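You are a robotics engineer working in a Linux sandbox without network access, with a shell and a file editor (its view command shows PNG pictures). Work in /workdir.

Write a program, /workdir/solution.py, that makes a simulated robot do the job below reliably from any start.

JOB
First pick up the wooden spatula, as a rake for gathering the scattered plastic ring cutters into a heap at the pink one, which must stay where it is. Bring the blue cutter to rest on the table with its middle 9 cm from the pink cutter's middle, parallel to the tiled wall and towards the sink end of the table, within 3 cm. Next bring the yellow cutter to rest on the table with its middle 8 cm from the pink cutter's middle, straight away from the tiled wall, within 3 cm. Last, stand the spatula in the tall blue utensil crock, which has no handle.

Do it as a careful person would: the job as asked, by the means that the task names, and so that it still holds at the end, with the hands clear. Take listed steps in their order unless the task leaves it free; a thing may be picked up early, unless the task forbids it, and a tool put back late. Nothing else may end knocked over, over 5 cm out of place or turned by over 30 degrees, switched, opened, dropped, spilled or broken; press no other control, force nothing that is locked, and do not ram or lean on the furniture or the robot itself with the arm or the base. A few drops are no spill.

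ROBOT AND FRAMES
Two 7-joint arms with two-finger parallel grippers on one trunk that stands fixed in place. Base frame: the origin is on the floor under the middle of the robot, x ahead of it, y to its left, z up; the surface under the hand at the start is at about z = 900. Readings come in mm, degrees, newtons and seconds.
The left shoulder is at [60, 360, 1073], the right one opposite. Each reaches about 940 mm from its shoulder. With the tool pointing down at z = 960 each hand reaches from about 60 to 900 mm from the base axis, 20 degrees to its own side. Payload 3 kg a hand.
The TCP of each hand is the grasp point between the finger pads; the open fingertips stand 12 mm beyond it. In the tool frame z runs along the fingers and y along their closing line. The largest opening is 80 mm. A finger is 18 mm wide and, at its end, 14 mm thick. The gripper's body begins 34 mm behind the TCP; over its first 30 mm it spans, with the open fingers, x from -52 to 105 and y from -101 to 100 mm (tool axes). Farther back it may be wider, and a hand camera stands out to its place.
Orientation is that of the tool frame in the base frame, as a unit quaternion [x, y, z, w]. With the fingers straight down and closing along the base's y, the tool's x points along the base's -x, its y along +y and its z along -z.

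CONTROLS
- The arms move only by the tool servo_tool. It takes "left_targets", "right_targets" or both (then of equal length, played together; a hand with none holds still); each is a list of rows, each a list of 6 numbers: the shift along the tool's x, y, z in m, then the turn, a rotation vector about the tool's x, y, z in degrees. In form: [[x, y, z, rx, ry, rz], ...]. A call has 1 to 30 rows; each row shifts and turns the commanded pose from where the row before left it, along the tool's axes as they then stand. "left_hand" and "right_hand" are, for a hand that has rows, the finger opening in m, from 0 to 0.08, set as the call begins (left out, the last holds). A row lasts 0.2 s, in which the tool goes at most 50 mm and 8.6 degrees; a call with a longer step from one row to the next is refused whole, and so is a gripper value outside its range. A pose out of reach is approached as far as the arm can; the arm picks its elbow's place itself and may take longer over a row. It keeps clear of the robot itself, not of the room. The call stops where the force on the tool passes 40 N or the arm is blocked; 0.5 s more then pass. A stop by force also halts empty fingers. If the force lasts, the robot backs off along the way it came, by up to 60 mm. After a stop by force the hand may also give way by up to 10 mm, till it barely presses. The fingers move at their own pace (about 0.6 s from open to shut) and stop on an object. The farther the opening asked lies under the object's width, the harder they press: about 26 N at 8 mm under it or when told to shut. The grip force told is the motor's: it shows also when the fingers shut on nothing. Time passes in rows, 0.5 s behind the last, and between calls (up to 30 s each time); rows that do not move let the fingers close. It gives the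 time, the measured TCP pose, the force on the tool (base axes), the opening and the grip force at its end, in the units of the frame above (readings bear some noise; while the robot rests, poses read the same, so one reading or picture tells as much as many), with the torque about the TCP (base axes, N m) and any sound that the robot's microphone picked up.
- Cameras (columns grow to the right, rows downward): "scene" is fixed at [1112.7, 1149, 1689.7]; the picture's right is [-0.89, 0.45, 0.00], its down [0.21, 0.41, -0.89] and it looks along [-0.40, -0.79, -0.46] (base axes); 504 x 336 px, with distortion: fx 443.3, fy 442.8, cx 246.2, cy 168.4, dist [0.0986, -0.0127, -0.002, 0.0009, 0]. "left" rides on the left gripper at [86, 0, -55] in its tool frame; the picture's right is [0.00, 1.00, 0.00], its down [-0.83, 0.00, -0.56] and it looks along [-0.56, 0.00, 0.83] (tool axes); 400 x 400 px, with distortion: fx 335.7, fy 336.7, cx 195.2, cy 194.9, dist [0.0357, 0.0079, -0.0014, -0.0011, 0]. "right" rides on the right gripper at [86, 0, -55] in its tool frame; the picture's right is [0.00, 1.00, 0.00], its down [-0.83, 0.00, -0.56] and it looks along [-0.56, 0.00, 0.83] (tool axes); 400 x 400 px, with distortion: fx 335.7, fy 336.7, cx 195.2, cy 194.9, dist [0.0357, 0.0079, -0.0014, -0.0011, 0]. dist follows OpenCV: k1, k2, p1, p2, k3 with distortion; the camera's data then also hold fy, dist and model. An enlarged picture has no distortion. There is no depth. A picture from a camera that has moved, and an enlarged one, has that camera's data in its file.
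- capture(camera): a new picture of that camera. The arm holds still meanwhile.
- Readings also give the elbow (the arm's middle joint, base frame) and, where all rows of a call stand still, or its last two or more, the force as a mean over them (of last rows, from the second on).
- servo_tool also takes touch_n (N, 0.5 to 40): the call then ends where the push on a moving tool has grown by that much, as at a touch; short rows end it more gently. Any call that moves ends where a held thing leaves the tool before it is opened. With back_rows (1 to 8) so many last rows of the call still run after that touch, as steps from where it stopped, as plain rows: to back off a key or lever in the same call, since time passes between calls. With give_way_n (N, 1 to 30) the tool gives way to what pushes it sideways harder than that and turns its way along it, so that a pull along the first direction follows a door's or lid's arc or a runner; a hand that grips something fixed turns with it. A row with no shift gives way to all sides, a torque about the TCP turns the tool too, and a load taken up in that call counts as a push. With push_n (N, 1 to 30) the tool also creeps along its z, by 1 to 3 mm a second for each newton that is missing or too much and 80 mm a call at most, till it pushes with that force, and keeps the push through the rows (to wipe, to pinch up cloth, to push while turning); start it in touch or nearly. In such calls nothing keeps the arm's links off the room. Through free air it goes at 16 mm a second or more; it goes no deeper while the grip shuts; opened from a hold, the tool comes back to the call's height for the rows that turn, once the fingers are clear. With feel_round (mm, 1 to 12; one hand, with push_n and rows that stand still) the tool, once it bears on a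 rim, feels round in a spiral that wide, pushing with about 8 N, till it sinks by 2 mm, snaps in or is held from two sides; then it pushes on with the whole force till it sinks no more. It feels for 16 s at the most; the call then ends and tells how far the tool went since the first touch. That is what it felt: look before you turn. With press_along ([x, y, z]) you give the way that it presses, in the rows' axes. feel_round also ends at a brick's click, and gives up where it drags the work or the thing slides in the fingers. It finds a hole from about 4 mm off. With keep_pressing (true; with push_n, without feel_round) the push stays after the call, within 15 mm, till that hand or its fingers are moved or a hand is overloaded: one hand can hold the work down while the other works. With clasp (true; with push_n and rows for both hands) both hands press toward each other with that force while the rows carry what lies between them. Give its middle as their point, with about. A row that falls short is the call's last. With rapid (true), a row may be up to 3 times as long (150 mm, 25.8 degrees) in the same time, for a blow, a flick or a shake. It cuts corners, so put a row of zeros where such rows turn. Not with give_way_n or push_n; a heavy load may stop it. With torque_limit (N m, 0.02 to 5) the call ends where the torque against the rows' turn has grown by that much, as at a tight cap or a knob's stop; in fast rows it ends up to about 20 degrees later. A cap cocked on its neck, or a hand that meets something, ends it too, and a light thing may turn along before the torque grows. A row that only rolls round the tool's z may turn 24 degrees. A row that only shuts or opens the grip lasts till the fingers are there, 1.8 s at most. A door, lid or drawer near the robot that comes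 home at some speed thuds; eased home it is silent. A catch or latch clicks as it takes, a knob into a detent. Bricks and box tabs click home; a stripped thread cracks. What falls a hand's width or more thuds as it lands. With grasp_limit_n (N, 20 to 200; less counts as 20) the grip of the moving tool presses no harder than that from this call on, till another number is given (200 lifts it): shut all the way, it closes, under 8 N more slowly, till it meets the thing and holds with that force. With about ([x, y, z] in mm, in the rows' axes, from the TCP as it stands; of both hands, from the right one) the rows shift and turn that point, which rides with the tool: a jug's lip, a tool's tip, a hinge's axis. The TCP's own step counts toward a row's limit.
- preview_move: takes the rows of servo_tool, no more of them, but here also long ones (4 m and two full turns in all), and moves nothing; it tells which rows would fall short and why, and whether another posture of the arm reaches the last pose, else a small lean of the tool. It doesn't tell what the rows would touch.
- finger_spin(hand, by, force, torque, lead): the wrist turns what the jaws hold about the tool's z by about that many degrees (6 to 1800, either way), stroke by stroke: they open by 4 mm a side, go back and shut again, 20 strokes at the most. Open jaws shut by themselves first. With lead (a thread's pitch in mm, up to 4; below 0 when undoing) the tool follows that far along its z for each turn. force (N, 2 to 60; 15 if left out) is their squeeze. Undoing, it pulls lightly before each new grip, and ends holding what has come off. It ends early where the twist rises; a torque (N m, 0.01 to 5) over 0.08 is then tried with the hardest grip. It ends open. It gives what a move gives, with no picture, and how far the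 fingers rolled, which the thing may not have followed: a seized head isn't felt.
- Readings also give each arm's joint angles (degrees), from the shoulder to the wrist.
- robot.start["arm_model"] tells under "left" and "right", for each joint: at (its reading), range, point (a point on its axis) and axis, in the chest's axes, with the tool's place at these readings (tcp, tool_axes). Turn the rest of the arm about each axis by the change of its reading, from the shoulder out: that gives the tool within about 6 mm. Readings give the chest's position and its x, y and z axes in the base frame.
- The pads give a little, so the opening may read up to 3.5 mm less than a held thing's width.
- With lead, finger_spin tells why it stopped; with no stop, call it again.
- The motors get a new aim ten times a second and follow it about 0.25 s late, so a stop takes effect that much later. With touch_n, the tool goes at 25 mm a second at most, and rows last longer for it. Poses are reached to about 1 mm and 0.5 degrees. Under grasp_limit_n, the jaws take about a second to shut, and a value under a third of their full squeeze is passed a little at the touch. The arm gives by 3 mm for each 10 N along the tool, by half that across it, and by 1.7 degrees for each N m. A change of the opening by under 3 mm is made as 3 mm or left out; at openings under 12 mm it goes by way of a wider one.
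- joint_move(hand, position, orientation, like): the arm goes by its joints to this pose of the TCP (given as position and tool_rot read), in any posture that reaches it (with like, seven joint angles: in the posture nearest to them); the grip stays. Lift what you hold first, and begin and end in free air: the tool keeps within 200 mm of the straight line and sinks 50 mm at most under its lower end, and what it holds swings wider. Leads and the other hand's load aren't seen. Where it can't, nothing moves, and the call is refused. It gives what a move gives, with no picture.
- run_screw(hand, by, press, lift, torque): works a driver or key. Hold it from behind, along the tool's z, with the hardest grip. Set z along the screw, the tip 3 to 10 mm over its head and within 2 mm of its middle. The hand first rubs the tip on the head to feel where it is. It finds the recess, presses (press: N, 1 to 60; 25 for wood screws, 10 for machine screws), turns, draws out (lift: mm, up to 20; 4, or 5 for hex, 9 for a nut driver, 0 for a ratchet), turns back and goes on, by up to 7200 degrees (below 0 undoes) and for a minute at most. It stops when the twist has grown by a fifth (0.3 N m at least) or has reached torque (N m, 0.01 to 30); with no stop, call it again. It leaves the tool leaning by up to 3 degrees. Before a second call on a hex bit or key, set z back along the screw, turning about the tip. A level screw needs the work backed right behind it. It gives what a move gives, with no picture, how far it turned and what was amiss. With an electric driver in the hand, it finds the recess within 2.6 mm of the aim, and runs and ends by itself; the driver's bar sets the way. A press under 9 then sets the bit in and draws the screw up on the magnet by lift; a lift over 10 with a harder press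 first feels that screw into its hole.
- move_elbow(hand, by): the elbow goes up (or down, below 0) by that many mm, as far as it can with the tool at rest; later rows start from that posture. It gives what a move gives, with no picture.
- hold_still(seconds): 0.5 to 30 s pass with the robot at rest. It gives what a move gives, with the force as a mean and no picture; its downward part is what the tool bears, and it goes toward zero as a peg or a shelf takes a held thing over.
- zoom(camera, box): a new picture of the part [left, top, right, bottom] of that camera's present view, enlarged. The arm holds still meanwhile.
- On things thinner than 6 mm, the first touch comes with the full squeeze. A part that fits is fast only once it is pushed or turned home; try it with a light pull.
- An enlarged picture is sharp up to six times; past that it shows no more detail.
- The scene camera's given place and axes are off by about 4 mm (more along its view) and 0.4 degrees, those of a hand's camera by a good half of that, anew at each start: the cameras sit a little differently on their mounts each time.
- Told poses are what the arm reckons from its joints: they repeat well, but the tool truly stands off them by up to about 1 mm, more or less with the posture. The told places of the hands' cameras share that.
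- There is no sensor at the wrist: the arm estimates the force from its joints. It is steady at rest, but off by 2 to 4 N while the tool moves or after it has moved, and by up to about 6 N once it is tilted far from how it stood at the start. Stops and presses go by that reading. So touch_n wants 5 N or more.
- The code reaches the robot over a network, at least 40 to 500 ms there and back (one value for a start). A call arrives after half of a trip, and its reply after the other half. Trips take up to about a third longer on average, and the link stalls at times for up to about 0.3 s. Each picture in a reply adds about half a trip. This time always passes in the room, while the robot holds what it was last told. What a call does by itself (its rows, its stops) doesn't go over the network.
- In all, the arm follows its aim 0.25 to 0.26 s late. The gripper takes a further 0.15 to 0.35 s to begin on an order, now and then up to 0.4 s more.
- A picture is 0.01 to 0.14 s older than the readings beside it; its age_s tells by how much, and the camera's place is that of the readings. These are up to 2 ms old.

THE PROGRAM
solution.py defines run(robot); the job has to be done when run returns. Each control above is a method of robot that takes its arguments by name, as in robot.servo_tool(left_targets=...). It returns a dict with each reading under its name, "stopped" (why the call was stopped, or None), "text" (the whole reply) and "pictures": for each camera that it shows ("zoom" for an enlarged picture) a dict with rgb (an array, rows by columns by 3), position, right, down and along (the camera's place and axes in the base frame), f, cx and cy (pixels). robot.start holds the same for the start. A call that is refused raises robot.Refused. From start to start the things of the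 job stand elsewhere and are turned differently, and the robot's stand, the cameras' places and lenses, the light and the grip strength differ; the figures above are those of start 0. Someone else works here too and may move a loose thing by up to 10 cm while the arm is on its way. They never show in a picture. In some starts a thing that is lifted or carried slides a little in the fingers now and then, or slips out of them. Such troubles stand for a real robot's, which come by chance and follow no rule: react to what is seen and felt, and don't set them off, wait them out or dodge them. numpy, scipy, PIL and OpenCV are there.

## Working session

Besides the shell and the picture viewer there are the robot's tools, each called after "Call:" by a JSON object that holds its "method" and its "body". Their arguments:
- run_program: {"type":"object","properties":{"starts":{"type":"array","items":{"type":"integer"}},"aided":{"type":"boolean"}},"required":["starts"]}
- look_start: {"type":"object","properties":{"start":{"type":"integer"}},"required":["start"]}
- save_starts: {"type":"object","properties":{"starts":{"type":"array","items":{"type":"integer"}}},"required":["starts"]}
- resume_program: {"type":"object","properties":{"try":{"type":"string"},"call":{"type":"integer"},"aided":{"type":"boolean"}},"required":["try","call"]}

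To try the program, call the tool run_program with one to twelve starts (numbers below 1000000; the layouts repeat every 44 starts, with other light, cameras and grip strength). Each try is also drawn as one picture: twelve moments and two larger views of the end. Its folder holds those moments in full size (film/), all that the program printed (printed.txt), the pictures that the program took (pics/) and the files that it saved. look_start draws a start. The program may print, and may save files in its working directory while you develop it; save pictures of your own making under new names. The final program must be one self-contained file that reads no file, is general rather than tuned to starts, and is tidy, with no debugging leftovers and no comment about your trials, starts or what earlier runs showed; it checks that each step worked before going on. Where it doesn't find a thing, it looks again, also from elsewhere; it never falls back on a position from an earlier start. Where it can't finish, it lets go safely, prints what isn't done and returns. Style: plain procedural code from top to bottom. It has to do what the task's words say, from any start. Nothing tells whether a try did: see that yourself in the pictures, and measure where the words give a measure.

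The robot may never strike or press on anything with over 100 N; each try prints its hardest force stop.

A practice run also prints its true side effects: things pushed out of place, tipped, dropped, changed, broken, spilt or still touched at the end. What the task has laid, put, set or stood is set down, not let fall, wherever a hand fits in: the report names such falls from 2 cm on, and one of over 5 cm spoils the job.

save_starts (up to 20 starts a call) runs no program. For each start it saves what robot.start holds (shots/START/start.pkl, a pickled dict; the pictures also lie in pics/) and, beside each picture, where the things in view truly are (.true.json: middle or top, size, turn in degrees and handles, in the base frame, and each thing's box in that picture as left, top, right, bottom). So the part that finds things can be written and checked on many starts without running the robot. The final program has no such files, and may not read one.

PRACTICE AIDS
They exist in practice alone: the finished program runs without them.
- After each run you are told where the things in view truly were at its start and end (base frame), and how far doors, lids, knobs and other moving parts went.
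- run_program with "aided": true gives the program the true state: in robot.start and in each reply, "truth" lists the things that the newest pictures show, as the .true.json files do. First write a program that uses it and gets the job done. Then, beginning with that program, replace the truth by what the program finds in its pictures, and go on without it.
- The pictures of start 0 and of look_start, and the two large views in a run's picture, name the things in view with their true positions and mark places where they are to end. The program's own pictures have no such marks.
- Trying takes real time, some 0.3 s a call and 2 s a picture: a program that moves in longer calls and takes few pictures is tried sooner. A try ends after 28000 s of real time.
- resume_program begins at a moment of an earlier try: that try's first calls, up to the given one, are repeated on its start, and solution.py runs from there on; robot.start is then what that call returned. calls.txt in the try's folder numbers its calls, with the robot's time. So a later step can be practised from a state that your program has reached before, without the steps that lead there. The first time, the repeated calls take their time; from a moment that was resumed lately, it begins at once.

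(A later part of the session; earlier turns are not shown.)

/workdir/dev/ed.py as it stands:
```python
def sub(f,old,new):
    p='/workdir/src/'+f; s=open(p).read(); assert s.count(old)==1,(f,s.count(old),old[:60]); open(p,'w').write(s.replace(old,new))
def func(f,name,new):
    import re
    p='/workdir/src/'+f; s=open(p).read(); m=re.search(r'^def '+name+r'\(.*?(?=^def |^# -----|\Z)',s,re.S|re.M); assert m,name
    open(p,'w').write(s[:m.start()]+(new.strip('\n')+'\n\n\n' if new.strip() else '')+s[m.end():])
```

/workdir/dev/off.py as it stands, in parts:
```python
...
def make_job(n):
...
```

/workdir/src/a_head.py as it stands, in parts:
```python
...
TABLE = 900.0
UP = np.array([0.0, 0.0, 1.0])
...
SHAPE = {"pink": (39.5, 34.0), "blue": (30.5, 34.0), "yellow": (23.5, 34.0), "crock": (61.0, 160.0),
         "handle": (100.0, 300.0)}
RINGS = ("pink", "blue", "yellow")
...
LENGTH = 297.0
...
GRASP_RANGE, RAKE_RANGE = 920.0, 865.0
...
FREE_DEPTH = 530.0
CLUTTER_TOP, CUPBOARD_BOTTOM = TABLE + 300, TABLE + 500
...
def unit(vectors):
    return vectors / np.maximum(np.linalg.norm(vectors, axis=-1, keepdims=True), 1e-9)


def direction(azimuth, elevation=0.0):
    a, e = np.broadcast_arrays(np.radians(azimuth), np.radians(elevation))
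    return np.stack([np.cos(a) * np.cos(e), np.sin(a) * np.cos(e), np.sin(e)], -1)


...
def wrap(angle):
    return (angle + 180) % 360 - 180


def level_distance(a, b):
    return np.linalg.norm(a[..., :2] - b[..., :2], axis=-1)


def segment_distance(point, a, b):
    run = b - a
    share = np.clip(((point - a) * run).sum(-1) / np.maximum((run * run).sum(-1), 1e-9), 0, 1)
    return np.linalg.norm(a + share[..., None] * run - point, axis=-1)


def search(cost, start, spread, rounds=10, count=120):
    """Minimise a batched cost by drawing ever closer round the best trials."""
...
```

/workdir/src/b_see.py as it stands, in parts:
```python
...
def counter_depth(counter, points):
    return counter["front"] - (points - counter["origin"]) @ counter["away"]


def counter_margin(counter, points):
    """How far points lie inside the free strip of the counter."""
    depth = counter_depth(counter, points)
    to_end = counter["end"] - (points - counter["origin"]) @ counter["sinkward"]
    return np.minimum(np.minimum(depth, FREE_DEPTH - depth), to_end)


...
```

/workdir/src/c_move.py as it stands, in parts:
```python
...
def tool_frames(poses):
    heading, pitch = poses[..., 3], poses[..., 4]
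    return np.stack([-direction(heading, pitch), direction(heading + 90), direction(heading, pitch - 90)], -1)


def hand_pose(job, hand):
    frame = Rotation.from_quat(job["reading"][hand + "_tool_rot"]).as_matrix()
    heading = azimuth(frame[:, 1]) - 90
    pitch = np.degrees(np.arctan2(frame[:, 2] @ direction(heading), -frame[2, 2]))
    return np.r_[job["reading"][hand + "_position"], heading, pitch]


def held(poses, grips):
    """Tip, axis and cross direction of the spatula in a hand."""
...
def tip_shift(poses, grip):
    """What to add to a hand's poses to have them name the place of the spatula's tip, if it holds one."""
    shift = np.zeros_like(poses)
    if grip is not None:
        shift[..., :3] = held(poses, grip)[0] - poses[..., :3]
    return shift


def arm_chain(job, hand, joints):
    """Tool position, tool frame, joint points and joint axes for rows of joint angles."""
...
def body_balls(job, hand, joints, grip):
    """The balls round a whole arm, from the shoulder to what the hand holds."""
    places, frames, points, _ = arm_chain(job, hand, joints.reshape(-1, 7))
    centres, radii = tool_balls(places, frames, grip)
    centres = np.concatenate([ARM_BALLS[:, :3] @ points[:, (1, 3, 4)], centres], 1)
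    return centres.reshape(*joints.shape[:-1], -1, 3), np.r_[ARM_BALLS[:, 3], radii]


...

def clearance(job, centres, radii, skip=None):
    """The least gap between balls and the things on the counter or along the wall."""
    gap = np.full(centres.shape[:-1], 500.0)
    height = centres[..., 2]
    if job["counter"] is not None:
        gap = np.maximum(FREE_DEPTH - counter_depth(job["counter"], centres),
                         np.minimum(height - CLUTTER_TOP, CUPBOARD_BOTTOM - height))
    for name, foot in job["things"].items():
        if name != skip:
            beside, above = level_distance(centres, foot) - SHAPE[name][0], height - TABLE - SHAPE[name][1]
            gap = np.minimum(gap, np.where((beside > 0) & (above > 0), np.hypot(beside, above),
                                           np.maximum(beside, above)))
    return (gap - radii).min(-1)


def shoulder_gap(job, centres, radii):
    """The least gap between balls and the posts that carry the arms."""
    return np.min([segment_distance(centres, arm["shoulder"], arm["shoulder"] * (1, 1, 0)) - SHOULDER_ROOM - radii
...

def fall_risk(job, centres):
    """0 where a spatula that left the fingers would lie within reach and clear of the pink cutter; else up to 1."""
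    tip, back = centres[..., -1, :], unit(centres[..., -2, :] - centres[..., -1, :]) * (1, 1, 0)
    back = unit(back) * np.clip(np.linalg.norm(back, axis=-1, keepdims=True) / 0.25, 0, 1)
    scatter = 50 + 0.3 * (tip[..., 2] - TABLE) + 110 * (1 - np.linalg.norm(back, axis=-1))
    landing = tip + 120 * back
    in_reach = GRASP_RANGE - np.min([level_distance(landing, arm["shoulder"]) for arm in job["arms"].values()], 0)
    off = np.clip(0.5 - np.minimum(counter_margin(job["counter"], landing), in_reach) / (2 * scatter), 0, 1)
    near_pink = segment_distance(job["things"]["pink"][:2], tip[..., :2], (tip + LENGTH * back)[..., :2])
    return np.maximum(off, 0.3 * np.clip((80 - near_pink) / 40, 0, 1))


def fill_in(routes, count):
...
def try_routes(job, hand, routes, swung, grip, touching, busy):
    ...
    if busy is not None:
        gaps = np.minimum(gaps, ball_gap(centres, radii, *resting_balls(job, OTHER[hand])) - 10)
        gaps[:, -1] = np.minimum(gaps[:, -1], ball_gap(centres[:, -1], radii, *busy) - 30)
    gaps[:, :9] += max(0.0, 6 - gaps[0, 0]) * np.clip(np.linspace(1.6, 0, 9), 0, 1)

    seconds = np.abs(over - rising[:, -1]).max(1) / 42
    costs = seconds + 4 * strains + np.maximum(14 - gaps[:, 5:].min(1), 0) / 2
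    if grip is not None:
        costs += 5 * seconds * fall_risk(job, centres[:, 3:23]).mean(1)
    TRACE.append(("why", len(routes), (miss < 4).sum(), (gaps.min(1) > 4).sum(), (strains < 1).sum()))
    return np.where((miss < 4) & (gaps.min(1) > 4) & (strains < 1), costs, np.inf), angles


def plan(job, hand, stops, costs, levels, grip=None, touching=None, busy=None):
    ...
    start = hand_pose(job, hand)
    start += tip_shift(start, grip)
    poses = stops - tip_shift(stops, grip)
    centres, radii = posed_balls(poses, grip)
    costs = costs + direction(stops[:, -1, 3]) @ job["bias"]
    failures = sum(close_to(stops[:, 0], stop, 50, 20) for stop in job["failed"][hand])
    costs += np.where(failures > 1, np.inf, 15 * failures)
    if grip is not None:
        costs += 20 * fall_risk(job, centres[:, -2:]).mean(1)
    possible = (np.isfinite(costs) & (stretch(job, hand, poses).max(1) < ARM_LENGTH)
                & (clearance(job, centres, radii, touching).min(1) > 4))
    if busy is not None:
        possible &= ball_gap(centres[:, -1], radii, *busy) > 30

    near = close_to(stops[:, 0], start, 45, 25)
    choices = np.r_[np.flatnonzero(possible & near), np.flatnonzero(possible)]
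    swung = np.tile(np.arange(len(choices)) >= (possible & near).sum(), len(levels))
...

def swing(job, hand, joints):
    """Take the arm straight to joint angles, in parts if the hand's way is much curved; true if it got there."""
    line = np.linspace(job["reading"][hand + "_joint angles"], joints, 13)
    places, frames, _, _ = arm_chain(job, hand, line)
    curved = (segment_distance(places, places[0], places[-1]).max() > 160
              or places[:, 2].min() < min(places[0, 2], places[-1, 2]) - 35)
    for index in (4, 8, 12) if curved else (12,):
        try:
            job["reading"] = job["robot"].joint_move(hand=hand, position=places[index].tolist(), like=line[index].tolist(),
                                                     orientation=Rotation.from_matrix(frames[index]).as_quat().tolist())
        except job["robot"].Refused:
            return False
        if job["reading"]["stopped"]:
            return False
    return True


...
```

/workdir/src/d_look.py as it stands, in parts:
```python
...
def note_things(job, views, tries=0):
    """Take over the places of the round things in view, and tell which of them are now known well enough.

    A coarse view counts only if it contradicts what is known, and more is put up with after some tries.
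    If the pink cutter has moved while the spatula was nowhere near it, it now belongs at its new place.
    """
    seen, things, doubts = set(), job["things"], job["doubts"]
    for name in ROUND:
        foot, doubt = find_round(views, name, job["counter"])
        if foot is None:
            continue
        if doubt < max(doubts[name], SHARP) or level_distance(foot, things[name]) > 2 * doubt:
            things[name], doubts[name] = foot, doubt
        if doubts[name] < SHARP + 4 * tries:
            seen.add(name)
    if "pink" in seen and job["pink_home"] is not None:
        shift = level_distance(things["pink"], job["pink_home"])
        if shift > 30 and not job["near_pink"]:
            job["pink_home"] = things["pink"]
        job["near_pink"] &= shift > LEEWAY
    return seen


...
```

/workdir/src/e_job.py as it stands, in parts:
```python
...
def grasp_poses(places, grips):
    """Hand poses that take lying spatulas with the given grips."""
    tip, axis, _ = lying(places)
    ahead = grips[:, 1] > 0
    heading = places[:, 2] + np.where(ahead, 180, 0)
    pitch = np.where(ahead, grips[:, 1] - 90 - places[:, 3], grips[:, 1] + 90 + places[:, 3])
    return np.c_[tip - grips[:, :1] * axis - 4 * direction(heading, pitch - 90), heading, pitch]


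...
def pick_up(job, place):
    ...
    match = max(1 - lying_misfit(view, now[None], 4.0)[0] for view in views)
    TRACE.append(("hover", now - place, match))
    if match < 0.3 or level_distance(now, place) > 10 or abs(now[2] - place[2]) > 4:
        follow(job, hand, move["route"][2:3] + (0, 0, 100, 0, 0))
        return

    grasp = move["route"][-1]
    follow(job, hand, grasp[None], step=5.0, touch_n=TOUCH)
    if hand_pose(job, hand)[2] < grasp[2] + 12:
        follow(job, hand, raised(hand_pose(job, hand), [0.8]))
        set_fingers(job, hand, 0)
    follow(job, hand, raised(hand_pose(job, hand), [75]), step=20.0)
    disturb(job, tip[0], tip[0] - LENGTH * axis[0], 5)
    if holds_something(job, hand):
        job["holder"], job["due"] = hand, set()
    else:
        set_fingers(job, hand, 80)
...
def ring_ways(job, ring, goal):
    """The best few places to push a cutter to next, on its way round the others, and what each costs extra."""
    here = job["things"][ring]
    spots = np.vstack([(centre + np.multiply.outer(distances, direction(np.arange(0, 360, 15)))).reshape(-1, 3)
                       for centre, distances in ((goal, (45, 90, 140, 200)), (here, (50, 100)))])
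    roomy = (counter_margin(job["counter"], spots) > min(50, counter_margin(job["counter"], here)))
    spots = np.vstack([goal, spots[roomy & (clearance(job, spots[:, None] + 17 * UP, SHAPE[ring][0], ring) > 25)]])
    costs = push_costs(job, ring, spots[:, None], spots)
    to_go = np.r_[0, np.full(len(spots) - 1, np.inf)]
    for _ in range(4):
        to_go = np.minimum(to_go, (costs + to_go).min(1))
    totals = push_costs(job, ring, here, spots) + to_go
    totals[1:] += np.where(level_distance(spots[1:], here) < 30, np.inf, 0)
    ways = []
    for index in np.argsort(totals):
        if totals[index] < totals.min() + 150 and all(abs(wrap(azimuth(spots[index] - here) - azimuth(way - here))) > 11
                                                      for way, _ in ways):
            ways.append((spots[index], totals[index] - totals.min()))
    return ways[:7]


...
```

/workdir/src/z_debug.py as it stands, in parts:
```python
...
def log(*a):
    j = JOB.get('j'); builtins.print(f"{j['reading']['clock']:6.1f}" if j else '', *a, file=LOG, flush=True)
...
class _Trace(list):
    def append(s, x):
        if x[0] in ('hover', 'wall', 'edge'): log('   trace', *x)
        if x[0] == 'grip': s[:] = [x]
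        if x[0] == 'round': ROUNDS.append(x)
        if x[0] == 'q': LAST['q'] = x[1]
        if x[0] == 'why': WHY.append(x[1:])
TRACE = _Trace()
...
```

View /workdir/runs/018_start13/film.png

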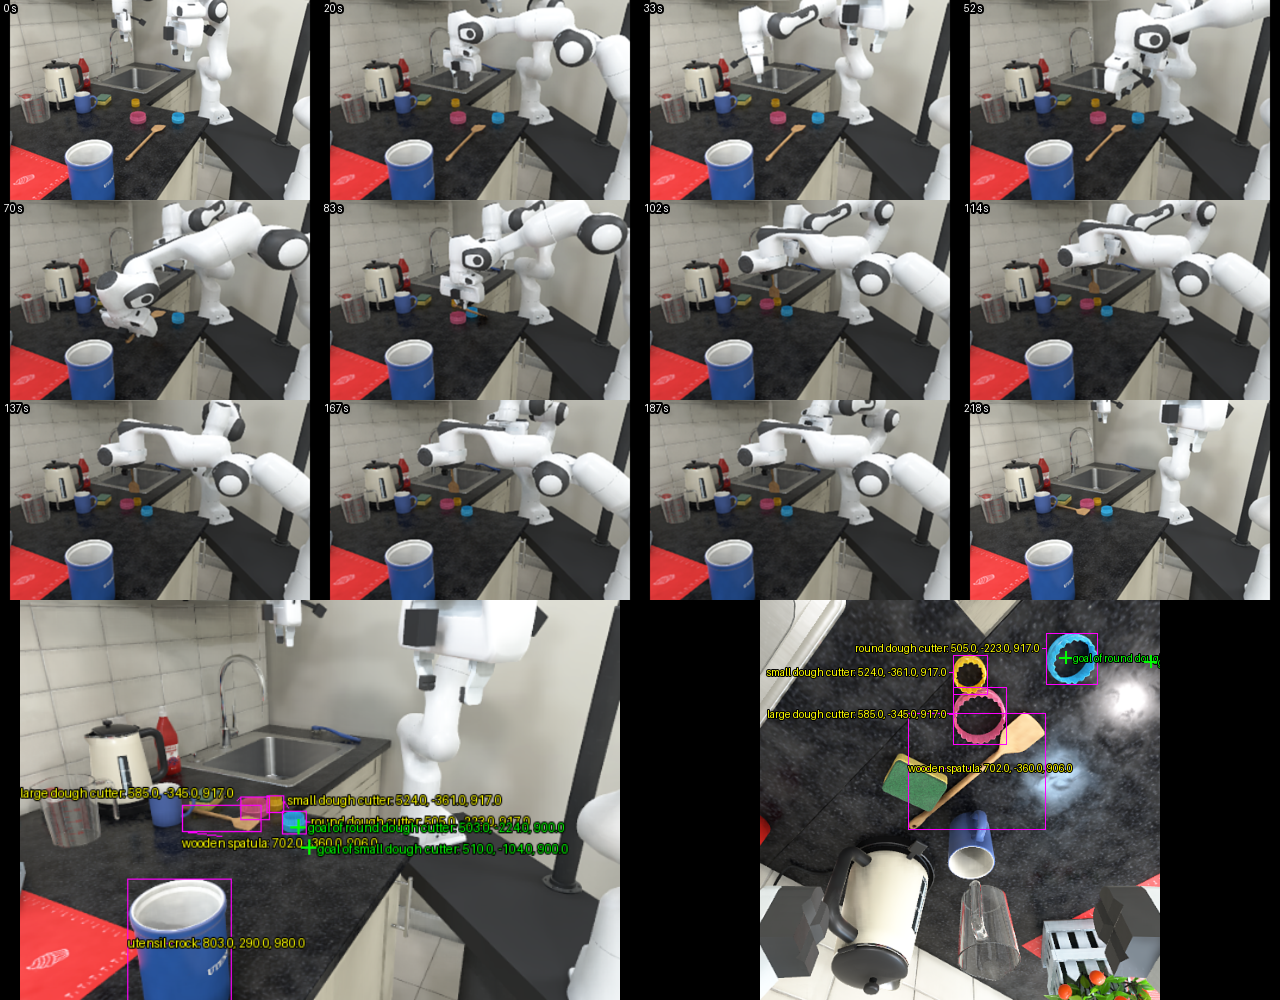

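```bash
cd /workdir; awk '$1>=89 && $1<=106' runs/018_start13/log.txt | cut -c1-250; grep -n "joint_move" runs/018_start13/calls.txt | awk -F: '$1>45 && $1<70' | cut -c1-330
```

```text
  89.7    follow 0.01s left ok to [ 445. -181.  907.   35.   -3.] at [ 617.  -59. 1038.   35.   -3.] q [33. 29.  4. 83.  1. 69. 71.] F [-1.  1.  0.] w 11.2   
  89.7    capture right call 50
  89.7    note_things 0.05s pink[ 569. -163.]~6e4 blue[ 507. -225.]~4e3 yellow?[ 539. -347.]~7e2 crock?[803. 288.]~9e2
  89.7    find_grip 0.03s ok [245.  57.  -6.] blade 0.93 all 0.72 centre err [-2. -2. -2.]
  89.7 == rake yellow at [ 539. -347.] off 244 pink [ 569. -163.]
  89.7    plan 0.16s left n=91 #30 cost 19.8 swing lvl 975 end [ 544. -338.  907. -120.   85.] q -108.18931185826605 why [[48, 37, 27, 35]]
  89.7    plan 0.96s right n=281 #177 cost 6.6 swing lvl 1143 end [ 474. -352. 1143. -349.   12.] q -11.398388550333367 why [[50, 50, 46, 48]]
  95.3    swing 0.01s right ok to [ 473. -353. 1144.   10.   11.] at [ 473. -353. 1144.   10.   11.] q [  0. -33.   0. 143.   2.  59. -11.] F [ 1.  0. -3.] w 80.0    dq [-0.  0.  0. -0. -0.  0.  0.]
  96.5    follow 0.01s left ok to [ 444. -181.  975.   35.   -3.] at [ 617.  -59. 1108.   35.   -3.] q [33. 28.  4. 74.  1. 79. 72.] F [-1. -0. -2.] w 11.2   
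 102.5    swing 0.02s left ok to [ 572. -289. 1191. -120.   85.] at [ 572. -289. 1191. -120.   85.] q [ 35.  50.   8.  50.  81.  78. -99.] F [-1. -3. -2.] w 11.2    dq [-3.  0.  6.  0. -4. -2.  0.]
 103.7    follow 0.01s left ok to [ 510. -397.  952. -120.   85.] at [ 573. -288. 1172. -120.   85.] q [  34.   51.    9.   52.   81.   78. -102.] F [-0. -2.  2.] w 11.2   
 103.7    capture right call 55
 103.7    note_things 0.10s pink?[ 569. -163.]~6e183 blue[ 503. -222.]~5e3 yellow[ 521. -361.]~4e3 crock?[803. 288.]~9e2
 103.7    find_grip 0.03s ok [245.  75.   3.] blade 0.95 all 0.68 centre err [ 1.  1. -5.]
 103.7 == rake yellow at [ 521. -361.] off 256 pink [ 569. -163.]
 103.7    plan 0.04s left n=10 NONE why [[3, 2, 1, 0]]
 103.7 == lay_down right
 103.7    plan 0.61s left n=73 #6 cost 41.0 swing lvl 975 end [399. -99. 900.  60. -15.] q 67.64068265105836 why [[50, 37, 3, 38], [50, 23, 24, 37], [50, 32, 17, 47]]
 103.7    plan 0.73s right n=281 #117 cost 11.1 swing lvl 1151 end [ 356.  -98. 1151.   47.   16.] q -7.718000548707977 why [[50, 50, 47, 50]]
47:47 86.6 s joint_move
51:51 95.3 s joint_move
53:53 102.5 s joint_move
56:56 108.0 s joint_move
60:60 113.8 s joint_move
62:62 118.4 s joint_move
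66:66 124.3 s joint_move
68:68 127.8 s joint_move
```

```bash
cd /workdir; cat > dev/t_line.py <<'EOF'
import sys; sys.path.insert(0,'/workdir/dev')
from off import *
job=make_job(13); q0=np.array([33,28,4,74,1,79,72.]); q1=np.array([38,50,2,50,85,80,-99.]); g=np.array([245,57,-6.])
for qq in (q1,np.array([35,50,8,50,81,78,-99.])):
  line=np.linspace(q0,qq,21); c,r=body_balls(job,'left',line,g); p=arm_chain(job,'left',line)[0]
  for k in range(0,21,2): print(k,p[k],c[k,-1],round(clearance(job,c[k:k+1],r)[0]),round((c[k,:,2]-r).min()))
EOF
python3 dev/t_line.py; ls runs/018_start13/pics | sed -n '1,400p' | tr '\n' ' ' | cut -c1-900; python3 - <<'EOF'
import re,glob,numpy as np
# swing time against max joint change
A=lambda s:np.array(s.split(),float)
out=[]
for d in sorted(glob.glob('/workdir/runs/01[78]_*')):
    q={};t=0
    for l in open(d+'/log.txt'):
        try: tt=float(l[:6])
        except: continue
        m=re.search(r'(swing|follow) \S+ (left|right) (ok|FAIL).* q \[(.*?)\] F .* w (\S+)',l)
        if m:
            new=A(m[4])
            if m[1]=='swing' and m[3]=='ok' and m[2] in q and 5<float(m[5])<25: out.append((round(tt-t-np.abs(new-q[m[2]]).max()/42,1),d[-11:],tt,np.abs(new-q[m[2]]).max()))
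            q[m[2]]=new
        t=tt
out.sort(reverse=True); print(len(out),out[:25])
EOF
```

```text
0 [ 620.  -58. 1106.] [ 449. -180.  975.] 63 969
2 [ 609.  -88. 1103.] [ 403. -175.  998.] 64 994
4 [ 600. -118. 1102.] [ 373. -164. 1014.] 73 1006
6 [ 591. -147. 1105.] [ 358. -152. 1019.] 74 1007
8 [ 583. -175. 1112.] [ 357. -145. 1013.] 63 997
10 [ 576. -201. 1121.] [ 367. -151.  998.] 45 979
12 [ 570. -225. 1132.] [ 384. -173.  978.] 43 958
14 [ 567. -246. 1146.] [ 408. -212.  960.] 85 940
16 [ 565. -265. 1161.] [ 435. -266.  950.] 76 934
18 [ 565. -281. 1178.] [ 467. -331.  956.] 25 945
20 [ 566. -293. 1195.] [ 503. -399.  980.] 42 975
0 [ 620.  -58. 1106.] [ 449. -180.  975.] 63 969
2 [ 609.  -89. 1103.] [ 403. -176.  997.] 64 993
4 [ 599. -120. 1103.] [ 373. -165. 1013.] 72 1005
6 [ 590. -150. 1106.] [ 358. -153. 1018.] 72 1006
8 [ 581. -178. 1113.] [ 358. -147. 1012.] 62 996
10 [ 574. -204. 1123.] [ 367. -153.  997.] 45 978
12 [ 569. -227. 1135.] [ 385. -175.  977.] 45 957
14 [ 566. -248. 1149.] [ 409. -215.  960.] 88 941
16 [ 565. -266. 1165.] [ 438. -269.  952.] 75 936
18 [ 566. -281. 1182.] [ 470. -333.  960.] 25 948
20 [ 569. -292. 1199.] [ 507. -400.  985.] 42 980
000_left.json 000_left.png 000_right.json 000_right.png 000_scene.json 000_scene.png 002_left.json 002_left.png 004_right.json 004_right.png 007_left.json 007_left.png 009_right.json 009_right.png 012_left.json 012_left.png 015_left.json 015_left.png 017_left.json 017_left.png 020_right.json 020_right.png 023_right.json 023_right.png 025_right.json 025_right.png 029_left.json 029_left.png 030_scene.json 030_scene.png 031_right.json 031_right.png 032_left.json 032_left.png 038_left.json 038_left.png 039_right.json 039_right.png 046_right.json 046_right.png 050_right.json 050_right.png 055_right.json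 055_right.png 058_right.json 058_right.png 060_right.json 060_right.png 063_right.json 063_right.png 070_right.json 070_right.png 076_right.json 076_right.png 079_right.json 079_right.png 085_right.json 085_right.png 087_right.json 087_right.png 092_right.json 092_right.png 094_right.json 094_
124 [(np.float64(3.5), '/017_start7', 357.8, np.float64(141.0)), (np.float64(3.4), '/017_start7', 208.5, np.float64(108.0)), (np.float64(2.7), '018_start18', 1050.0, np.float64(27.0)), (np.float64(2.6), '018_start18', 964.8, np.float64(27.0)), (np.float64(2.5), '018_start18', 1705.9, np.float64(27.0)), (np.float64(2.5), '018_start18', 1616.0, np.float64(27.0)), (np.float64(2.5), '018_start18', 235.5, np.float64(27.0)), (np.float64(2.4), '/018_start7', 183.8, np.float64(108.0)), (np.float64(2.4), '/017_start7', 368.9, np.float64(152.0)), (np.float64(2.3), '018_start18', 1500.9, np.float64(27.0)), (np.float64(2.3), '018_start18', 1282.7, np.float64(28.0)), (np.float64(2.3), '018_start18', 695.7, np.float64(27.0)), (np.float64(2.3), '017_start10', 264.3, np.float64(145.0)), (np.float64(2.3), '017_start10', 141.3, np.float64(20.0)), (np.float64(2.3), '/017_start5', 64.4, np.float64(90.0)), (np.float64(2.2), '018_start18', 1365.3, np.float64(28.0)), (np.float64(2.2), '018_start18', 936.2, np.float64(27.0)), (np.float64(2.2), '018_start18', 872.8, np.float64(27.0)), (np.float64(2.1), '/017_start7', 243.8, np.float64(140.0)), (np.float64(2.0), '017_start10', 335.0, np.float64(184.0)), (np.float64(2.0), '/017_start7', 346.0, np.float64(151.0)), (np.float64(1.9), '018_start17', 198.2, np.float64(50.0)), (np.float64(1.9), '018_start13', 102.5, np.float64(171.0)), (np.float64(1.8), '018_start11', 119.6, np.float64(84.0)), (np.float64(1.8), '018_start11', 64.7, np.float64(28.0))]
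```

```bash
cd /workdir; awk '$1>=98 && $1<=110' runs/018_start19/log.txt | cut -c1-290; grep -c move_elbow src_v1/*.py; python3 - <<'EOF'
from PIL import Image
import glob
fs=sorted(glob.glob('/workdir/runs/018_start19/film/*.png')); print(fs[-5:])
ims=[Image.open(f).convert('RGB') for f in fs[8:11]]; print(ims[0].size)
ps=sorted(glob.glob('/workdir/runs/018_start19/pics/*.png')); print([p[-13:] for p in ps[-14:]])
W=Image.new('RGB',(1512,336))
for i,im in enumerate(ims): W.paste(im.resize((504,336)),(504*i,0))
W.save('/workdir/dev/m.png')
EOF
```

```text
  99.0    follow 0.01s left ok to [555. -95. 907. -75.  48.] at [ 554.  -88. 1150.  -75.   48.] q [ 36.   4.   4. 115.  54.  32. -76.] F [-1.  3. -1.] w 11.2   
  99.0    capture right call 62
  99.0    note_things 0.13s pink[721. -35.]~6e3 blue?[654. -92.]~9e2 yellow[549. -75.]~8e2 crock?[952. 396.]~5e2
  99.0    find_grip 0.05s ok [236.  46.  14.] blade 0.78 all 0.76 centre err [-3.  5.  2.]
  99.0 == rake yellow at [549. -75.] off 150 pink [721. -35.]
  99.0    plan 0.20s left n=98 #9 cost 3.3 swing lvl 975 end [ 577.  -51.  907. -139.   13.] q -97.80842890966449 why [[50, 46, 36, 43]]
  99.0    plan 0.86s right n=281 #187 cost 19.4 swing lvl 1336 end [ 551. -278. 1336.   96.    7.] q -88.22785947109071 why [[50, 50, 47, 49]]
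 104.6    swing 0.01s right ok to [ 551. -279. 1335. -264.    7.] at [ 551. -279. 1335. -264.    7.] q [  8.  -7.  -1.  88.   7.  99. -88.] F [-0. -0. -0.] w 80.0    dq [ 1. -0. -1.  0. -0. -0.  0.]
 105.6    follow 0.01s left ok to [ 557. -101.  975.  -75.   48.] at [ 554.  -87. 1217.  -75.   48.] q [ 35.   1.   4. 110.  46.  38. -66.] F [-0.  2. -1.] w 11.2   
 107.3    swing 0.01s left FAIL to [ 471. -170. 1201. -114.   28.] at [ 471. -170. 1201. -114.   28.] q [ 43.  13.   3.  88.  27.  71. -76.] F [-1.  3. -2.] w 0.0  stopped (left hand): the held thing left the tool; the commanded pose  thud dq [-10.  -4.   3.   7.  14. -11.  13.]
 107.3 == recover 
src_v1/a_head.py:0
src_v1/b_see.py:0
src_v1/c_move.py:1
src_v1/d_look.py:0
src_v1/e_job.py:0
src_v1/z_debug.py:1
['/workdir/runs/018_start19/film/07_87s.png', '/workdir/runs/018_start19/film/08_99s.png', '/workdir/runs/018_start19/film/09_110s.png', '/workdir/runs/018_start19/film/10_121s.png', '/workdir/runs/018_start19/film/11_128s.png']
(640, 400)
['070_right.png', '072_right.png', '078_right.png', '086_right.png', '087_right.png', '088_right.png', '090_right.png', '091_scene.png', '092_right.png', '093_right.png', '/095_left.png', '/097_left.png', '/100_left.png', '/102_left.png']
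```

View /workdir/dev/m.png

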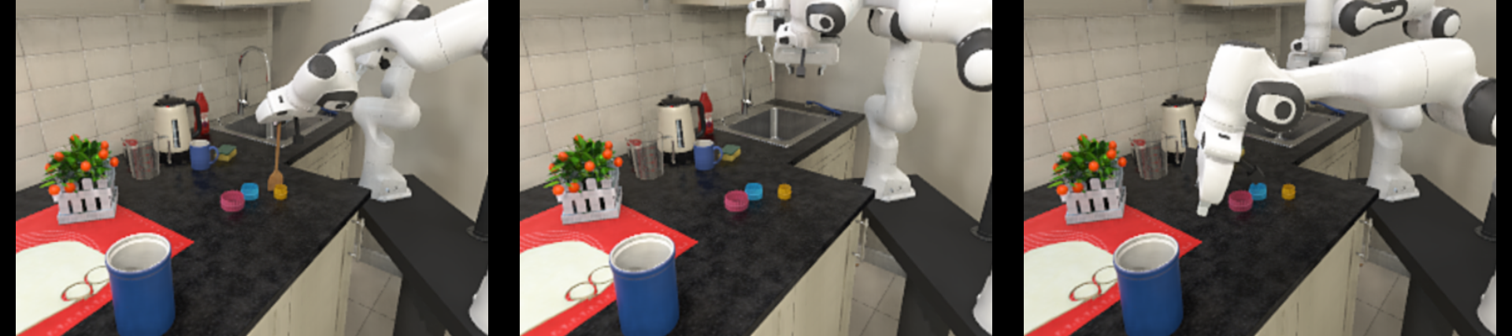

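```bash
cd /workdir; cat > dev/t_drop.py <<'EOF'
import sys,re; sys.path.insert(0,'/workdir/dev')
from off import *
A=lambda s:np.array(s.split(),float)
out=[]
for d in sorted(glob.glob('/workdir/runs/*')):
    try: L=open(d+'/log.txt').read().splitlines()
    except: continue
    grip=None; prev={}
    for i,l in enumerate(L):
        m=re.search(r'find_grip \S+ ok \[(.*?)\]',l)
        if m: grip=A(m[1])
        if '== pick_up' in l: grip=None
        m=re.search(r'(swing|follow) \S+ (left|right) (ok|FAIL).* at \[(.*?)\] q .* w (\S+)(.*)',l)
        if not m: continue
        pose=A(m[4])
        if float(m[5])<1 and prev.get(m[2],(0,0))[1]>5 and grip is not None and len(grip)==3:
            tip,axis,_=held(pose,grip); back=unit(-axis*(1,1,0)); land=None
            for k in L[i:]:
                s=re.search(r'find_spatula .*array\(\[(.*?)\]',k)
                if s: land=np.array(s[1].split(','),float)
                if '== pick_up' in k or '== let_go' in k: break
            off=np.r_[land[:2]-tip[:2],0] if land is not None else np.full(3,np.nan)
            mv=pose[:3]-prev[m[2]][0][:3]
            out.append((abs(pose[4]-grip[1]),f"{d[-11:]} {m[1]} lean {abs(pose[4]-grip[1]):.0f} tipz {tip[2]-900:.0f} along {off@back:.0f} across {off@np.cross(UP,back):.0f} moved {mv@back:.0f},{mv@np.cross(UP,back):.0f}"))
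        prev[m[2]]=pose,float(m[5])
for _,s in sorted(out): print(s)
EOF
python3 dev/t_drop.py; grep -n -B8 -A8 move_elbow src_v1/c_move.py
```

```text
/013_start4 follow lean 11 tipz 286 along 228 across -72 moved -63,-49
018_start19 swing lean 18 tipz 68 along nan across nan moved 110,-42
018_start13 swing lean 29 tipz -19 along 292 across -22 moved -60,107
/017_start9 follow lean 33 tipz 8 along 150 across -15 moved -25,2
/015_start3 follow lean 36 tipz 191 along -52 across 72 moved -407,-5
017_start10 follow lean 48 tipz 7 along 176 across -1 moved -31,31
/013_start2 follow lean 60 tipz 6 along 156 across 5 moved 36,-74
/015_start9 follow lean 62 tipz 7 along 150 across -3 moved -24,1
017_start10 swing lean 65 tipz 55 along 162 across 21 moved 272,-111
017_start10 swing lean 68 tipz 60 along 124 across -20 moved 19,-49
/015_start9 follow lean 83 tipz 48 along 232 across 14 moved -90,2
240-            return False
241-    miss = hand_pose(job, hand) - poses[-1]
242-    return np.linalg.norm(miss[:3]) < 8 and np.abs(wrap(miss[3:])).max() < 4
243-
244-
245-def raise_elbow(job, hand):
246-    """Undo the sideways drift that an elbow gathers over many moves."""
247-    if abs(job["reading"][hand + "_joint angles"][2]) > 28 and job["elbows"].get(hand) != job["reading"][hand + "_elbow"]:
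248:        job["reading"] = job["robot"].move_elbow(hand=hand, by=400)
249-        job["elbows"][hand] = job["reading"][hand + "_elbow"]
250-
251-
252-def set_fingers(job, hand, opening):
253-    job["reading"] = job["robot"].servo_tool(**{hand + "_targets": [[0.0] * 6] * 3, hand + "_hand": opening / 1000})
254-
255-
256-def holds_something(job, hand):
```

```bash
cd /workdir; python3 dev/tl.py 018_start18 40 260 | cut -c1-330; grep -h "find_counter" runs/018_start*/log.txt | cut -c1-120;  grep -A2 "rake yellow" runs/018_start18/log.txt | grep NONE | cut -c1-120 | head -5; grep limit runs/018_start1[78]/log.txt | cut -c1-250
```

```text
~r[509 99 1020 45 -30] R[509 98 954 45 -30] R[509 98 909 45 -30]touch R[509 98 916 45 -30] R[509 98 992 45 -30] G[79 59 -14] 
53 rake blue at [506 -63] off 153 Pr4 Pl34 ~l[685 284 1183 -123 35] ~r[472 53 999 -253 -3] G[79 59 -10] 
59 rake blue at [506 -63] off 153 Pr0 R[492 -14 952 -253 -3] R[492 -14 907 -253 -3] R[511 -79 907 -253 -3] G[79 59 -9] Pl19 ~l[573 -21 1314 -187 -8] G[79 61 -9] 
68 rake blue at [529 -118] off 90 Pr2 Pl27 ~l[404 473 1200 -76 44] R[511 -81 975 -253 -3] ~r[556 -14 1038 75 13] R[542 -69 952 -285 13] G[80 62 -6] 
75 rake blue at [529 -118] off 90 Pr0 R[542 -69 952 75 14] R[542 -69 907 75 14] R[528 -121 907 75 14] G![80 61 5] Pl21 ~l[294 -43 1342 -8 11] G![80 62 -5] Pl26 G![81 62 -4] Pl29 ~l[582 -50 1307 -163 -13] G![75 61 -6] Pl34 ~l[410 373 1194 -73 41] G![80 62 -1] Pl36 ~l[657 14 1157 -146 19] 
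101 lay_down right Pr19 Pl8 ~l[274 206 1250 -41 16] R[528 -121 975 75 14] ~r[529 65 984 -150 -28] R[602 108 931 210 -28] R[602 108 901 210 -28]touch R[530 65 1036 -150 -28] 
117 look_for_spatula Pl3 S[477., 34., 28., 0] 
117 pick_up [477 34 28 0] Pr7 Pl3 ~r[392 -13 1019 -152 -40] R[392 -12 954 -152 -40] R[392 -12 909 -152 -40]touch R[392 -13 916 -152 -40] R[392 -12 991 -152 -40] G[237 46 -10] 
130 rake blue at [518 -163] off 53 Pr5 Pl9 ~l[610 178 1264 -113 24] R[607 103 1105 -152 -40] ~r[357 44 1226 -232 -16] R[488 -124 952 -232 -16] G[239 46 -10] 
140 rake blue at [518 -163] off 53 Pr0 R[488 -124 952 -232 -16] R[488 -124 907 -232 -16] R[523 -169 907 -232 -16] G[239 45 -11] Pl14 ~l[498 -133 1299 -177 -19] G[239 45 -7] 
148 rake yellow at [593 -379] off 297 PrNONE 
148 lay_down right Pr2 Pl9 ~l[503 376 1360 -71 21] R[522 -168 975 -232 -16] ~r[575 -14 998 -210 -41] R[787 -136 916 -210 -41] R[787 -136 886 -210 -41]touch R[575 -13 1036 -210 -41] 
163 look_for_spatula Pr6 ~r[616 -105 1124 49 -0] S[658., -61., -30., 0] 
165 pick_up [658 -61 -30 0] Pr3 Pl10 ~l[517 283 1451 -62 16] ~r[574 -11 1019 -210 -40] R[574 -12 954 150 -40] R[574 -12 909 150 -40]touch R[573 -11 916 -210 -40] R[573 -12 991 -210 -40] G[240 48 -20] 
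179 rake yellow at [593 -379] off 296 PrNONE 
179 lay_down right Pr-2 Pl6 L[509 280 1351 -67 16] R[787 -136 929 -210 -41] R[787 -136 899 -210 -41]touch R[574 -13 1036 -210 -41] 
189 look_for_spatula Pr6 ~r[616 -105 1124 49 -0] S[660., -62., -30., 0] 
191 pick_up [660 -62 -30 0] Pr3 Pl9 L[517 284 1452 -61 17] ~r[576 -14 1019 -210 -40] R[576 -13 954 150 -40] R[576 -13 909 150 -40]touch R[575 -12 916 -210 -40] R[576 -13 992 -210 -40] G[235 50 -18] 
206 rake yellow at [593 -379] off 295 PrNONE 
206 lay_down right Pr-2 Pl6 L[509 280 1351 -67 16] R[787 -136 931 -210 -40] R[787 -136 901 -210 -40]touch R[579 -16 1036 -210 -40] 
216 look_for_spatula Pr6 ~r[616 -106 1124 49 -1] S[663., -65., -30., 0] 
218 pick_up [663 -65 -30 0] Pr3 Pl9 L[517 284 1452 -61 17] ~r[579 -16 1019 -210 -40] R[579 -16 954 150 -40] R[579 -16 909 150 -40]touch R[579 -16 916 -210 -40] R[579 -16 991 -210 -40] G[236 50 -20] 
232 rake yellow at [593 -379] off 295 PrNONE 
232 lay_down left Pr4 Pl5 ~r[473 -60 968 -180 -40] R[716 -60 931 -180 -40] R[716 -60 901 -180 -40]touch R[474 -60 1036 -180 -40] 
243 look_for_spatula Pr6 ~r[526 -105 1124 50 -1] S[571., -59., 0., 0] 
246 pick_up [571 -59 0 0] Pl4 Pr5 ~r[597 -179 1150 68 15] ~l[473 -60 1019 -180 -40] L[474 -60 954 -180 -40] L[474 -60 909 -180 -40]touch L[473 -60 916 -179 -40]
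   8.3    find_counter 0.02s away 135.0 end 356.0 front 296.0 origin [ 673. -106.  900.]
  11.2    find_counter 0.02s away 135.0 end 464.0 front 344.0 origin [778.  16. 900.]
  10.0    find_counter 0.02s away 134.5 end 412.0 front 336.0 origin [734. -17. 900.]
  10.4    find_counter 0.02s away 135.0 end 188.0 front 308.0 origin [ 563. -160.  900.]
   8.3    find_counter 0.02s away 134.5 end 264.0 front 292.0 origin [605. -96. 900.]
   8.2    find_counter 0.02s away 135.0 end 368.0 front 320.0 origin [725.  -8. 900.]
  10.1    find_counter 0.02s away 180.0 end 212.0 front 320.0 origin [ 579. -136.  900.]
   9.4    find_counter 0.02s away 135.0 end 232.0 front 332.0 origin [ 609. -145.  900.]
   8.6    find_counter 0.02s away 135.0 end 384.0 front 336.0 origin [718. -40. 900.]
   9.6    find_counter 0.02s away 135.0 end 360.0 front 292.0 origin [699.   4. 900.]
   9.6    find_counter 0.02s away 135.0 end 240.0 front 280.0 origin [ 581. -102.  900.]
  10.0    find_counter 0.02s away 180.0 end 392.0 front 320.0 origin [ 526. -195.  900.]
 148.5    plan 0.00s right n=42 NONE why []
 179.2    plan 0.00s right n=14 NONE why []
 205.8    plan 0.01s right n=14 NONE why []
 232.4    plan 0.00s right n=14 NONE why []
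 260.8    plan 0.00s left n=14 NONE why []
runs/018_start17/log.txt:  57.0    follow 0.01s right FAIL to [ 330.   18.  910. -118.  -15.] at [ 330.   18.  914. -118.  -15.] q [  55.   -2.   -0.  154.    8.   13. -194.] F [-1. -0.  1.] w 48.0 touch stopped in row 10 (right hand): the force on t
runs/018_start18/log.txt: 283.4    follow 0.01s right FAIL to [470. -58. 909. 180. -40.] at [ 470.  -58.  915. -180.  -40.] q [ 33.   5.   3. 142. -92.  22. -58.] F [-1. -4.  1.] w 48.0 touch stopped in row 10 (right hand): the force on the tool pass
runs/018_start18/log.txt:1358.3    follow 0.01s right FAIL to [ 470.  -58.  909. -180.  -40.] at [ 471.  -57.  915. -180.  -40.] q [ 33.   5.   3. 142. -93.  22. -58.] F [-1. -4.  1.] w 48.0 touch stopped in row 10 (right hand): the force on the tool
```

```bash
cd /workdir; python3 - <<'EOF'
from PIL import Image
import glob
W=Image.new('RGB',(1304,400))
W.paste(Image.open('runs/018_start18/pics/000_scene.png'),(0,0))
ps=sorted(glob.glob('runs/018_start18/pics/*_right.png'))
W.paste(Image.open(ps[1]),(504,0)); W.paste(Image.open(ps[2]),(904,0))
W.save('dev/m.png')
EOF
```

```text
(no output)
```

View /workdir/dev/m.png

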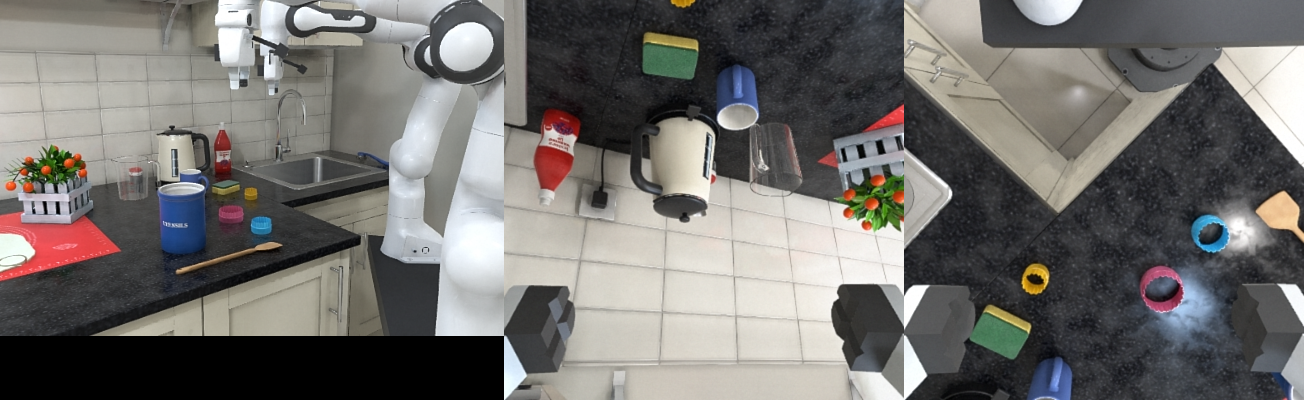

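```bash
cd /workdir; cat > /tmp/e3.py <<'EOF'
import sys; sys.path.insert(0,'/workdir/dev')
from ed import *
func('c_move.py','clearance','''
def clearance(job, centres, radii, skip=None):
    """The least gap between balls and the things on the counter or along the wall, which leave room round a cutter."""
    height = centres[..., 2]
    to_wall = to_things = np.full(height.shape, 500.0)
    if job["counter"] is not None:
        to_wall = np.maximum(FREE_DEPTH - counter_depth(job["counter"], centres),
                             np.minimum(height - CLUTTER_TOP, CUPBOARD_BOTTOM - height))
    for name, foot in job["things"].items():
        beside, above = level_distance(centres, foot) - SHAPE[name][0], height - TABLE - SHAPE[name][1]
        if name in RINGS:
            to_wall = np.maximum(to_wall, 55 - beside)
        if name != skip:
            to_things = np.minimum(to_things, np.where((beside > 0) & (above > 0), np.hypot(beside, above),
                                                       np.maximum(beside, above)))
    return (np.minimum(to_wall, to_things) - radii).min(-1)
''')
func('c_move.py','fall_risk','''
def fall_risk(job, centres):
    """The chance that a spatula that left the fingers would topple out of reach, or hard onto the pink cutter."""
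    tip, ways = centres[..., -1:, :], direction(np.arange(0, 360, 30))
    odds = np.exp(12 * unit(centres[..., -2, :] - centres[..., -1, :]) @ ways.T)
    height = np.clip(tip[..., 2] - TABLE, 0, 200)
    landing = tip + (150 + 0.5 * height[..., None]) * ways
    in_reach = GRASP_RANGE - np.min([level_distance(landing, arm["shoulder"]) for arm in job["arms"].values()], 0)
    lost = np.clip(0.5 - np.minimum(counter_margin(job["counter"], landing), in_reach) / (130 + 0.6 * height), 0, 1)
    near_pink = segment_distance(job["things"]["pink"][:2], tip[..., :2], (tip + LENGTH * ways)[..., :2])
    return (odds * np.maximum(lost, 0.15 * np.clip((80 - near_pink) / 40, 0, 1))).sum(-1) / odds.sum(-1)
''')
sub('c_move.py','costs += 5 * seconds * fall_risk(job, centres[:, 3:23]).mean(1)','costs += 10 * (seconds + 1) * fall_risk(job, centres[:, 3:23:2]).mean(1)')
sub('c_move.py','costs += 20 * fall_risk(job, centres[:, -2:]).mean(1)','costs += 40 * fall_risk(job, centres[:, -2:]).mean(1)')
func('c_move.py','follow','''
def hand_frame(job, hand):
    return Rotation.from_quat(job["reading"][hand + "_tool_rot"]).as_matrix()


def even_steps(places, frames, step):
    """The indices, with fractions, at which a finely sampled way has gone on by one row of the servo."""
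    turns = Rotation.from_matrix(frames[:-1].transpose(0, 2, 1) @ frames[1:]).magnitude()
    effort = np.maximum(np.linalg.norm(np.diff(places, axis=0), axis=1) / step, np.degrees(turns) / 7.4)
    spent = np.r_[0, np.cumsum(effort + 1e-6)]
    return np.interp(np.linspace(0, spent[-1], 2 + int(spent[-1]))[1:], spent, np.arange(len(spent)))


def steer(job, hand, places, frames, **options):
    """Send the hand through places and frames that lie one row apart; true if it got to the last."""
    places, frames = np.vstack([job["reading"][hand + "_position"], places]), np.vstack([[hand_frame(job, hand)], frames])
    shifts = np.einsum("nij,ni->nj", frames[:-1], np.diff(places, axis=0))
    turns = Rotation.from_matrix(frames[:-1].transpose(0, 2, 1) @ frames[1:]).as_rotvec(degrees=True)
    rows = np.hstack([shifts / 1000, turns]).tolist()
    for begin in range(0, len(rows), 30):
        job["reading"] = job["robot"].servo_tool(**{hand + "_targets": rows[begin:begin + 30]}, **options)
        skew = Rotation.from_matrix(hand_frame(job, hand).T @ frames[:begin + 31][-1]).magnitude()
        if (job["reading"]["stopped"] or np.degrees(skew) > 4
                or np.linalg.norm(job["reading"][hand + "_position"] - places[:begin + 31][-1]) > 8):
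            return False
    return True


def follow(job, hand, route, grip=None, step=44.0, **options):
    """Take the hand through waypoints (of the spatula's tip, with a grip); true if it got to the last."""
    pose = hand_pose(job, hand)
    route = np.vstack([pose + tip_shift(pose, grip), route])
    route[1:, 3] += route[0, 3] + wrap(route[1, 3] - route[0, 3]) - route[1, 3]
    now = Rotation.from_matrix(hand_frame(job, hand))
    roll = (now.inv() * Rotation.from_matrix(tool_frames(pose))).as_rotvec(degrees=True)
    shares = np.linspace(0, 1, 1 + int((np.linalg.norm(roll) + 7.1) / 8))[1:]
    frames = [(now * Rotation.from_rotvec(share * roll, degrees=True)).as_matrix() for share in shares]
    places = [pose[:3]] * len(frames)
    for start, end in zip(route, route[1:]):
        if np.abs(end - start).max() > 0.3 or not places and np.array_equal(end, route[-1]):
            poses = np.linspace(start, end, 21)
            poses -= tip_shift(poses, grip)
            poses = start + np.outer(even_steps(poses[:, :3], tool_frames(poses), step) / 20, end - start)
            poses -= tip_shift(poses, grip)
            places, frames = places + list(poses[:, :3]), frames + list(tool_frames(poses))
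    return steer(job, hand, places, frames, **options)
''')
func('c_move.py','swing','''
def swing(job, hand, joints):
    """Lead the hand the way it goes when all joints turn evenly to these angles; true if it got there."""
    start = np.array(job["reading"][hand + "_joint angles"])
    places, frames, _, _ = arm_chain(job, hand, np.linspace(start, joints, 61))
    offset, shares = job["reading"][hand + "_position"] - places[0], even_steps(places, frames, 42.0) / 60
    places, frames, _, _ = arm_chain(job, hand, start + np.outer(shares, joints - start))
    if not steer(job, hand, places + np.outer(1 - shares, offset), frames):
        return False
    TRACE.append(("drift", job["reading"][hand + "_joint angles"] - joints))
    if abs(job["reading"][hand + "_joint angles"][2] - joints[2]) > 15:
        job["reading"] = job["robot"].move_elbow(hand=hand, by=400)
    return not job["reading"]["stopped"]
''')
sub('c_move.py','''    frame = Rotation.from_quat(job["reading"][hand + "_tool_rot"]).as_matrix()
    heading = azimuth''','''    frame = hand_frame(job, hand)
    heading = azimuth''')
sub('c_move.py','''def hand_frame(job, hand):
    return Rotation.from_quat(job["reading"][hand + "_tool_rot"]).as_matrix()


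''','')
sub('c_move.py','def hand_pose(job, hand):','''def hand_frame(job, hand):
    return Rotation.from_quat(job["reading"][hand + "_tool_rot"]).as_matrix()


def hand_pose(job, hand):''')
sub('d_look.py','if shift > 30 and not job["near_pink"]:','if 30 < shift < 115 and not job["near_pink"]:')
sub('e_job.py','''    return np.c_[tip - grips[:, :1] * axis - 4 * direction(heading, pitch - 90), heading, pitch]
''','''    poses = np.c_[tip - grips[:, :1] * axis - 4 * direction(heading, pitch - 90), heading, pitch]
    fingertips = np.abs(direction(pitch)[:, :2]) @ (12, 9)
    poses[:, 2] = np.maximum(poses[:, 2], TABLE + fingertips - 2.5)
    return poses
''')
sub('e_job.py','< grasp[2] + 12:','< grasp[2] + 9:')
sub('e_job.py','totals[index] < totals.min() + 150 and','totals[index] < totals.min() + 260 and')
sub('e_job.py','return ways[:7]','return ways[:12]')
sub('z_debug.py',"if x[0] in ('hover', 'wall', 'edge')","if x[0] in ('hover', 'wall', 'edge', 'drift')")
EOF
python3 /tmp/e3.py; python3 dev/build.py; (OMP_NUM_THREADS=1 python3 dev/t_job.py $(seq 0 9) > /tmp/a.txt 2>&1 &) ; OMP_NUM_THREADS=1 python3 dev/t_job.py $(seq 10 19) > /tmp/b.txt 2>&1; sleep 15; cat /tmp/a.txt /tmp/b.txt | tr -d "'{}:,"
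```

```text
1459 lines
0 ok t 75 carry 59 fail 0 push 7 swing 12 pick 1 gap 73 9s
1 ok t 78 carry 61 fail 0 push 8 swing 12 pick 1 gap 108 12s
2 ok t 70 carry 54 fail 0 push 7 swing 10 pick 1 gap 108 8s
3 ok t 81 carry 64 fail 0 push 9 swing 12 pick 1 gap 48 10s
4 ok t 453 carry 354 fail 0 push 34 swing 76 pick 8 gap -100 63s
5 ok t 85 carry 69 fail 0 push 7 swing 12 pick 1 gap 94 13s
6 ok t 126 carry 112 fail 0 push 16 swing 18 pick 1 gap 73 17s
7 ok t 75 carry 59 fail 0 push 7 swing 10 pick 1 gap 67 9s
8 ok t 92 carry 73 fail 0 push 10 swing 15 pick 1 gap 74 9s
9 ok t 78 carry 62 fail 0 push 7 swing 11 pick 1 gap 72 5s
10 ok t 80 carry 64 fail 0 push 8 swing 11 pick 1 gap 40 10s
11 ok t 89 carry 71 fail 0 push 9 swing 13 pick 1 gap 54 12s
12 ok t 74 carry 56 fail 0 push 9 swing 10 pick 1 gap 66 10s
13 ok t 276 carry 259 fail 0 push 36 swing 39 pick 1 gap 65 42s
14 ok t 82 carry 65 fail 0 push 11 swing 16 pick 1 gap 53 15s
15 ok t 104 carry 87 fail 0 push 16 swing 14 pick 1 gap 58 17s
16 ok t 430 carry 388 fail 0 push 51 swing 69 pick 3 gap 16 56s
17 ok t 104 carry 87 fail 0 push 10 swing 14 pick 1 gap 47 10s
18 ok t 128 carry 101 fail 0 push 11 swing 21 pick 2 gap 77 11s
19 ok t 82 carry 66 fail 0 push 10 swing 14 pick 1 gap 47 8s
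```

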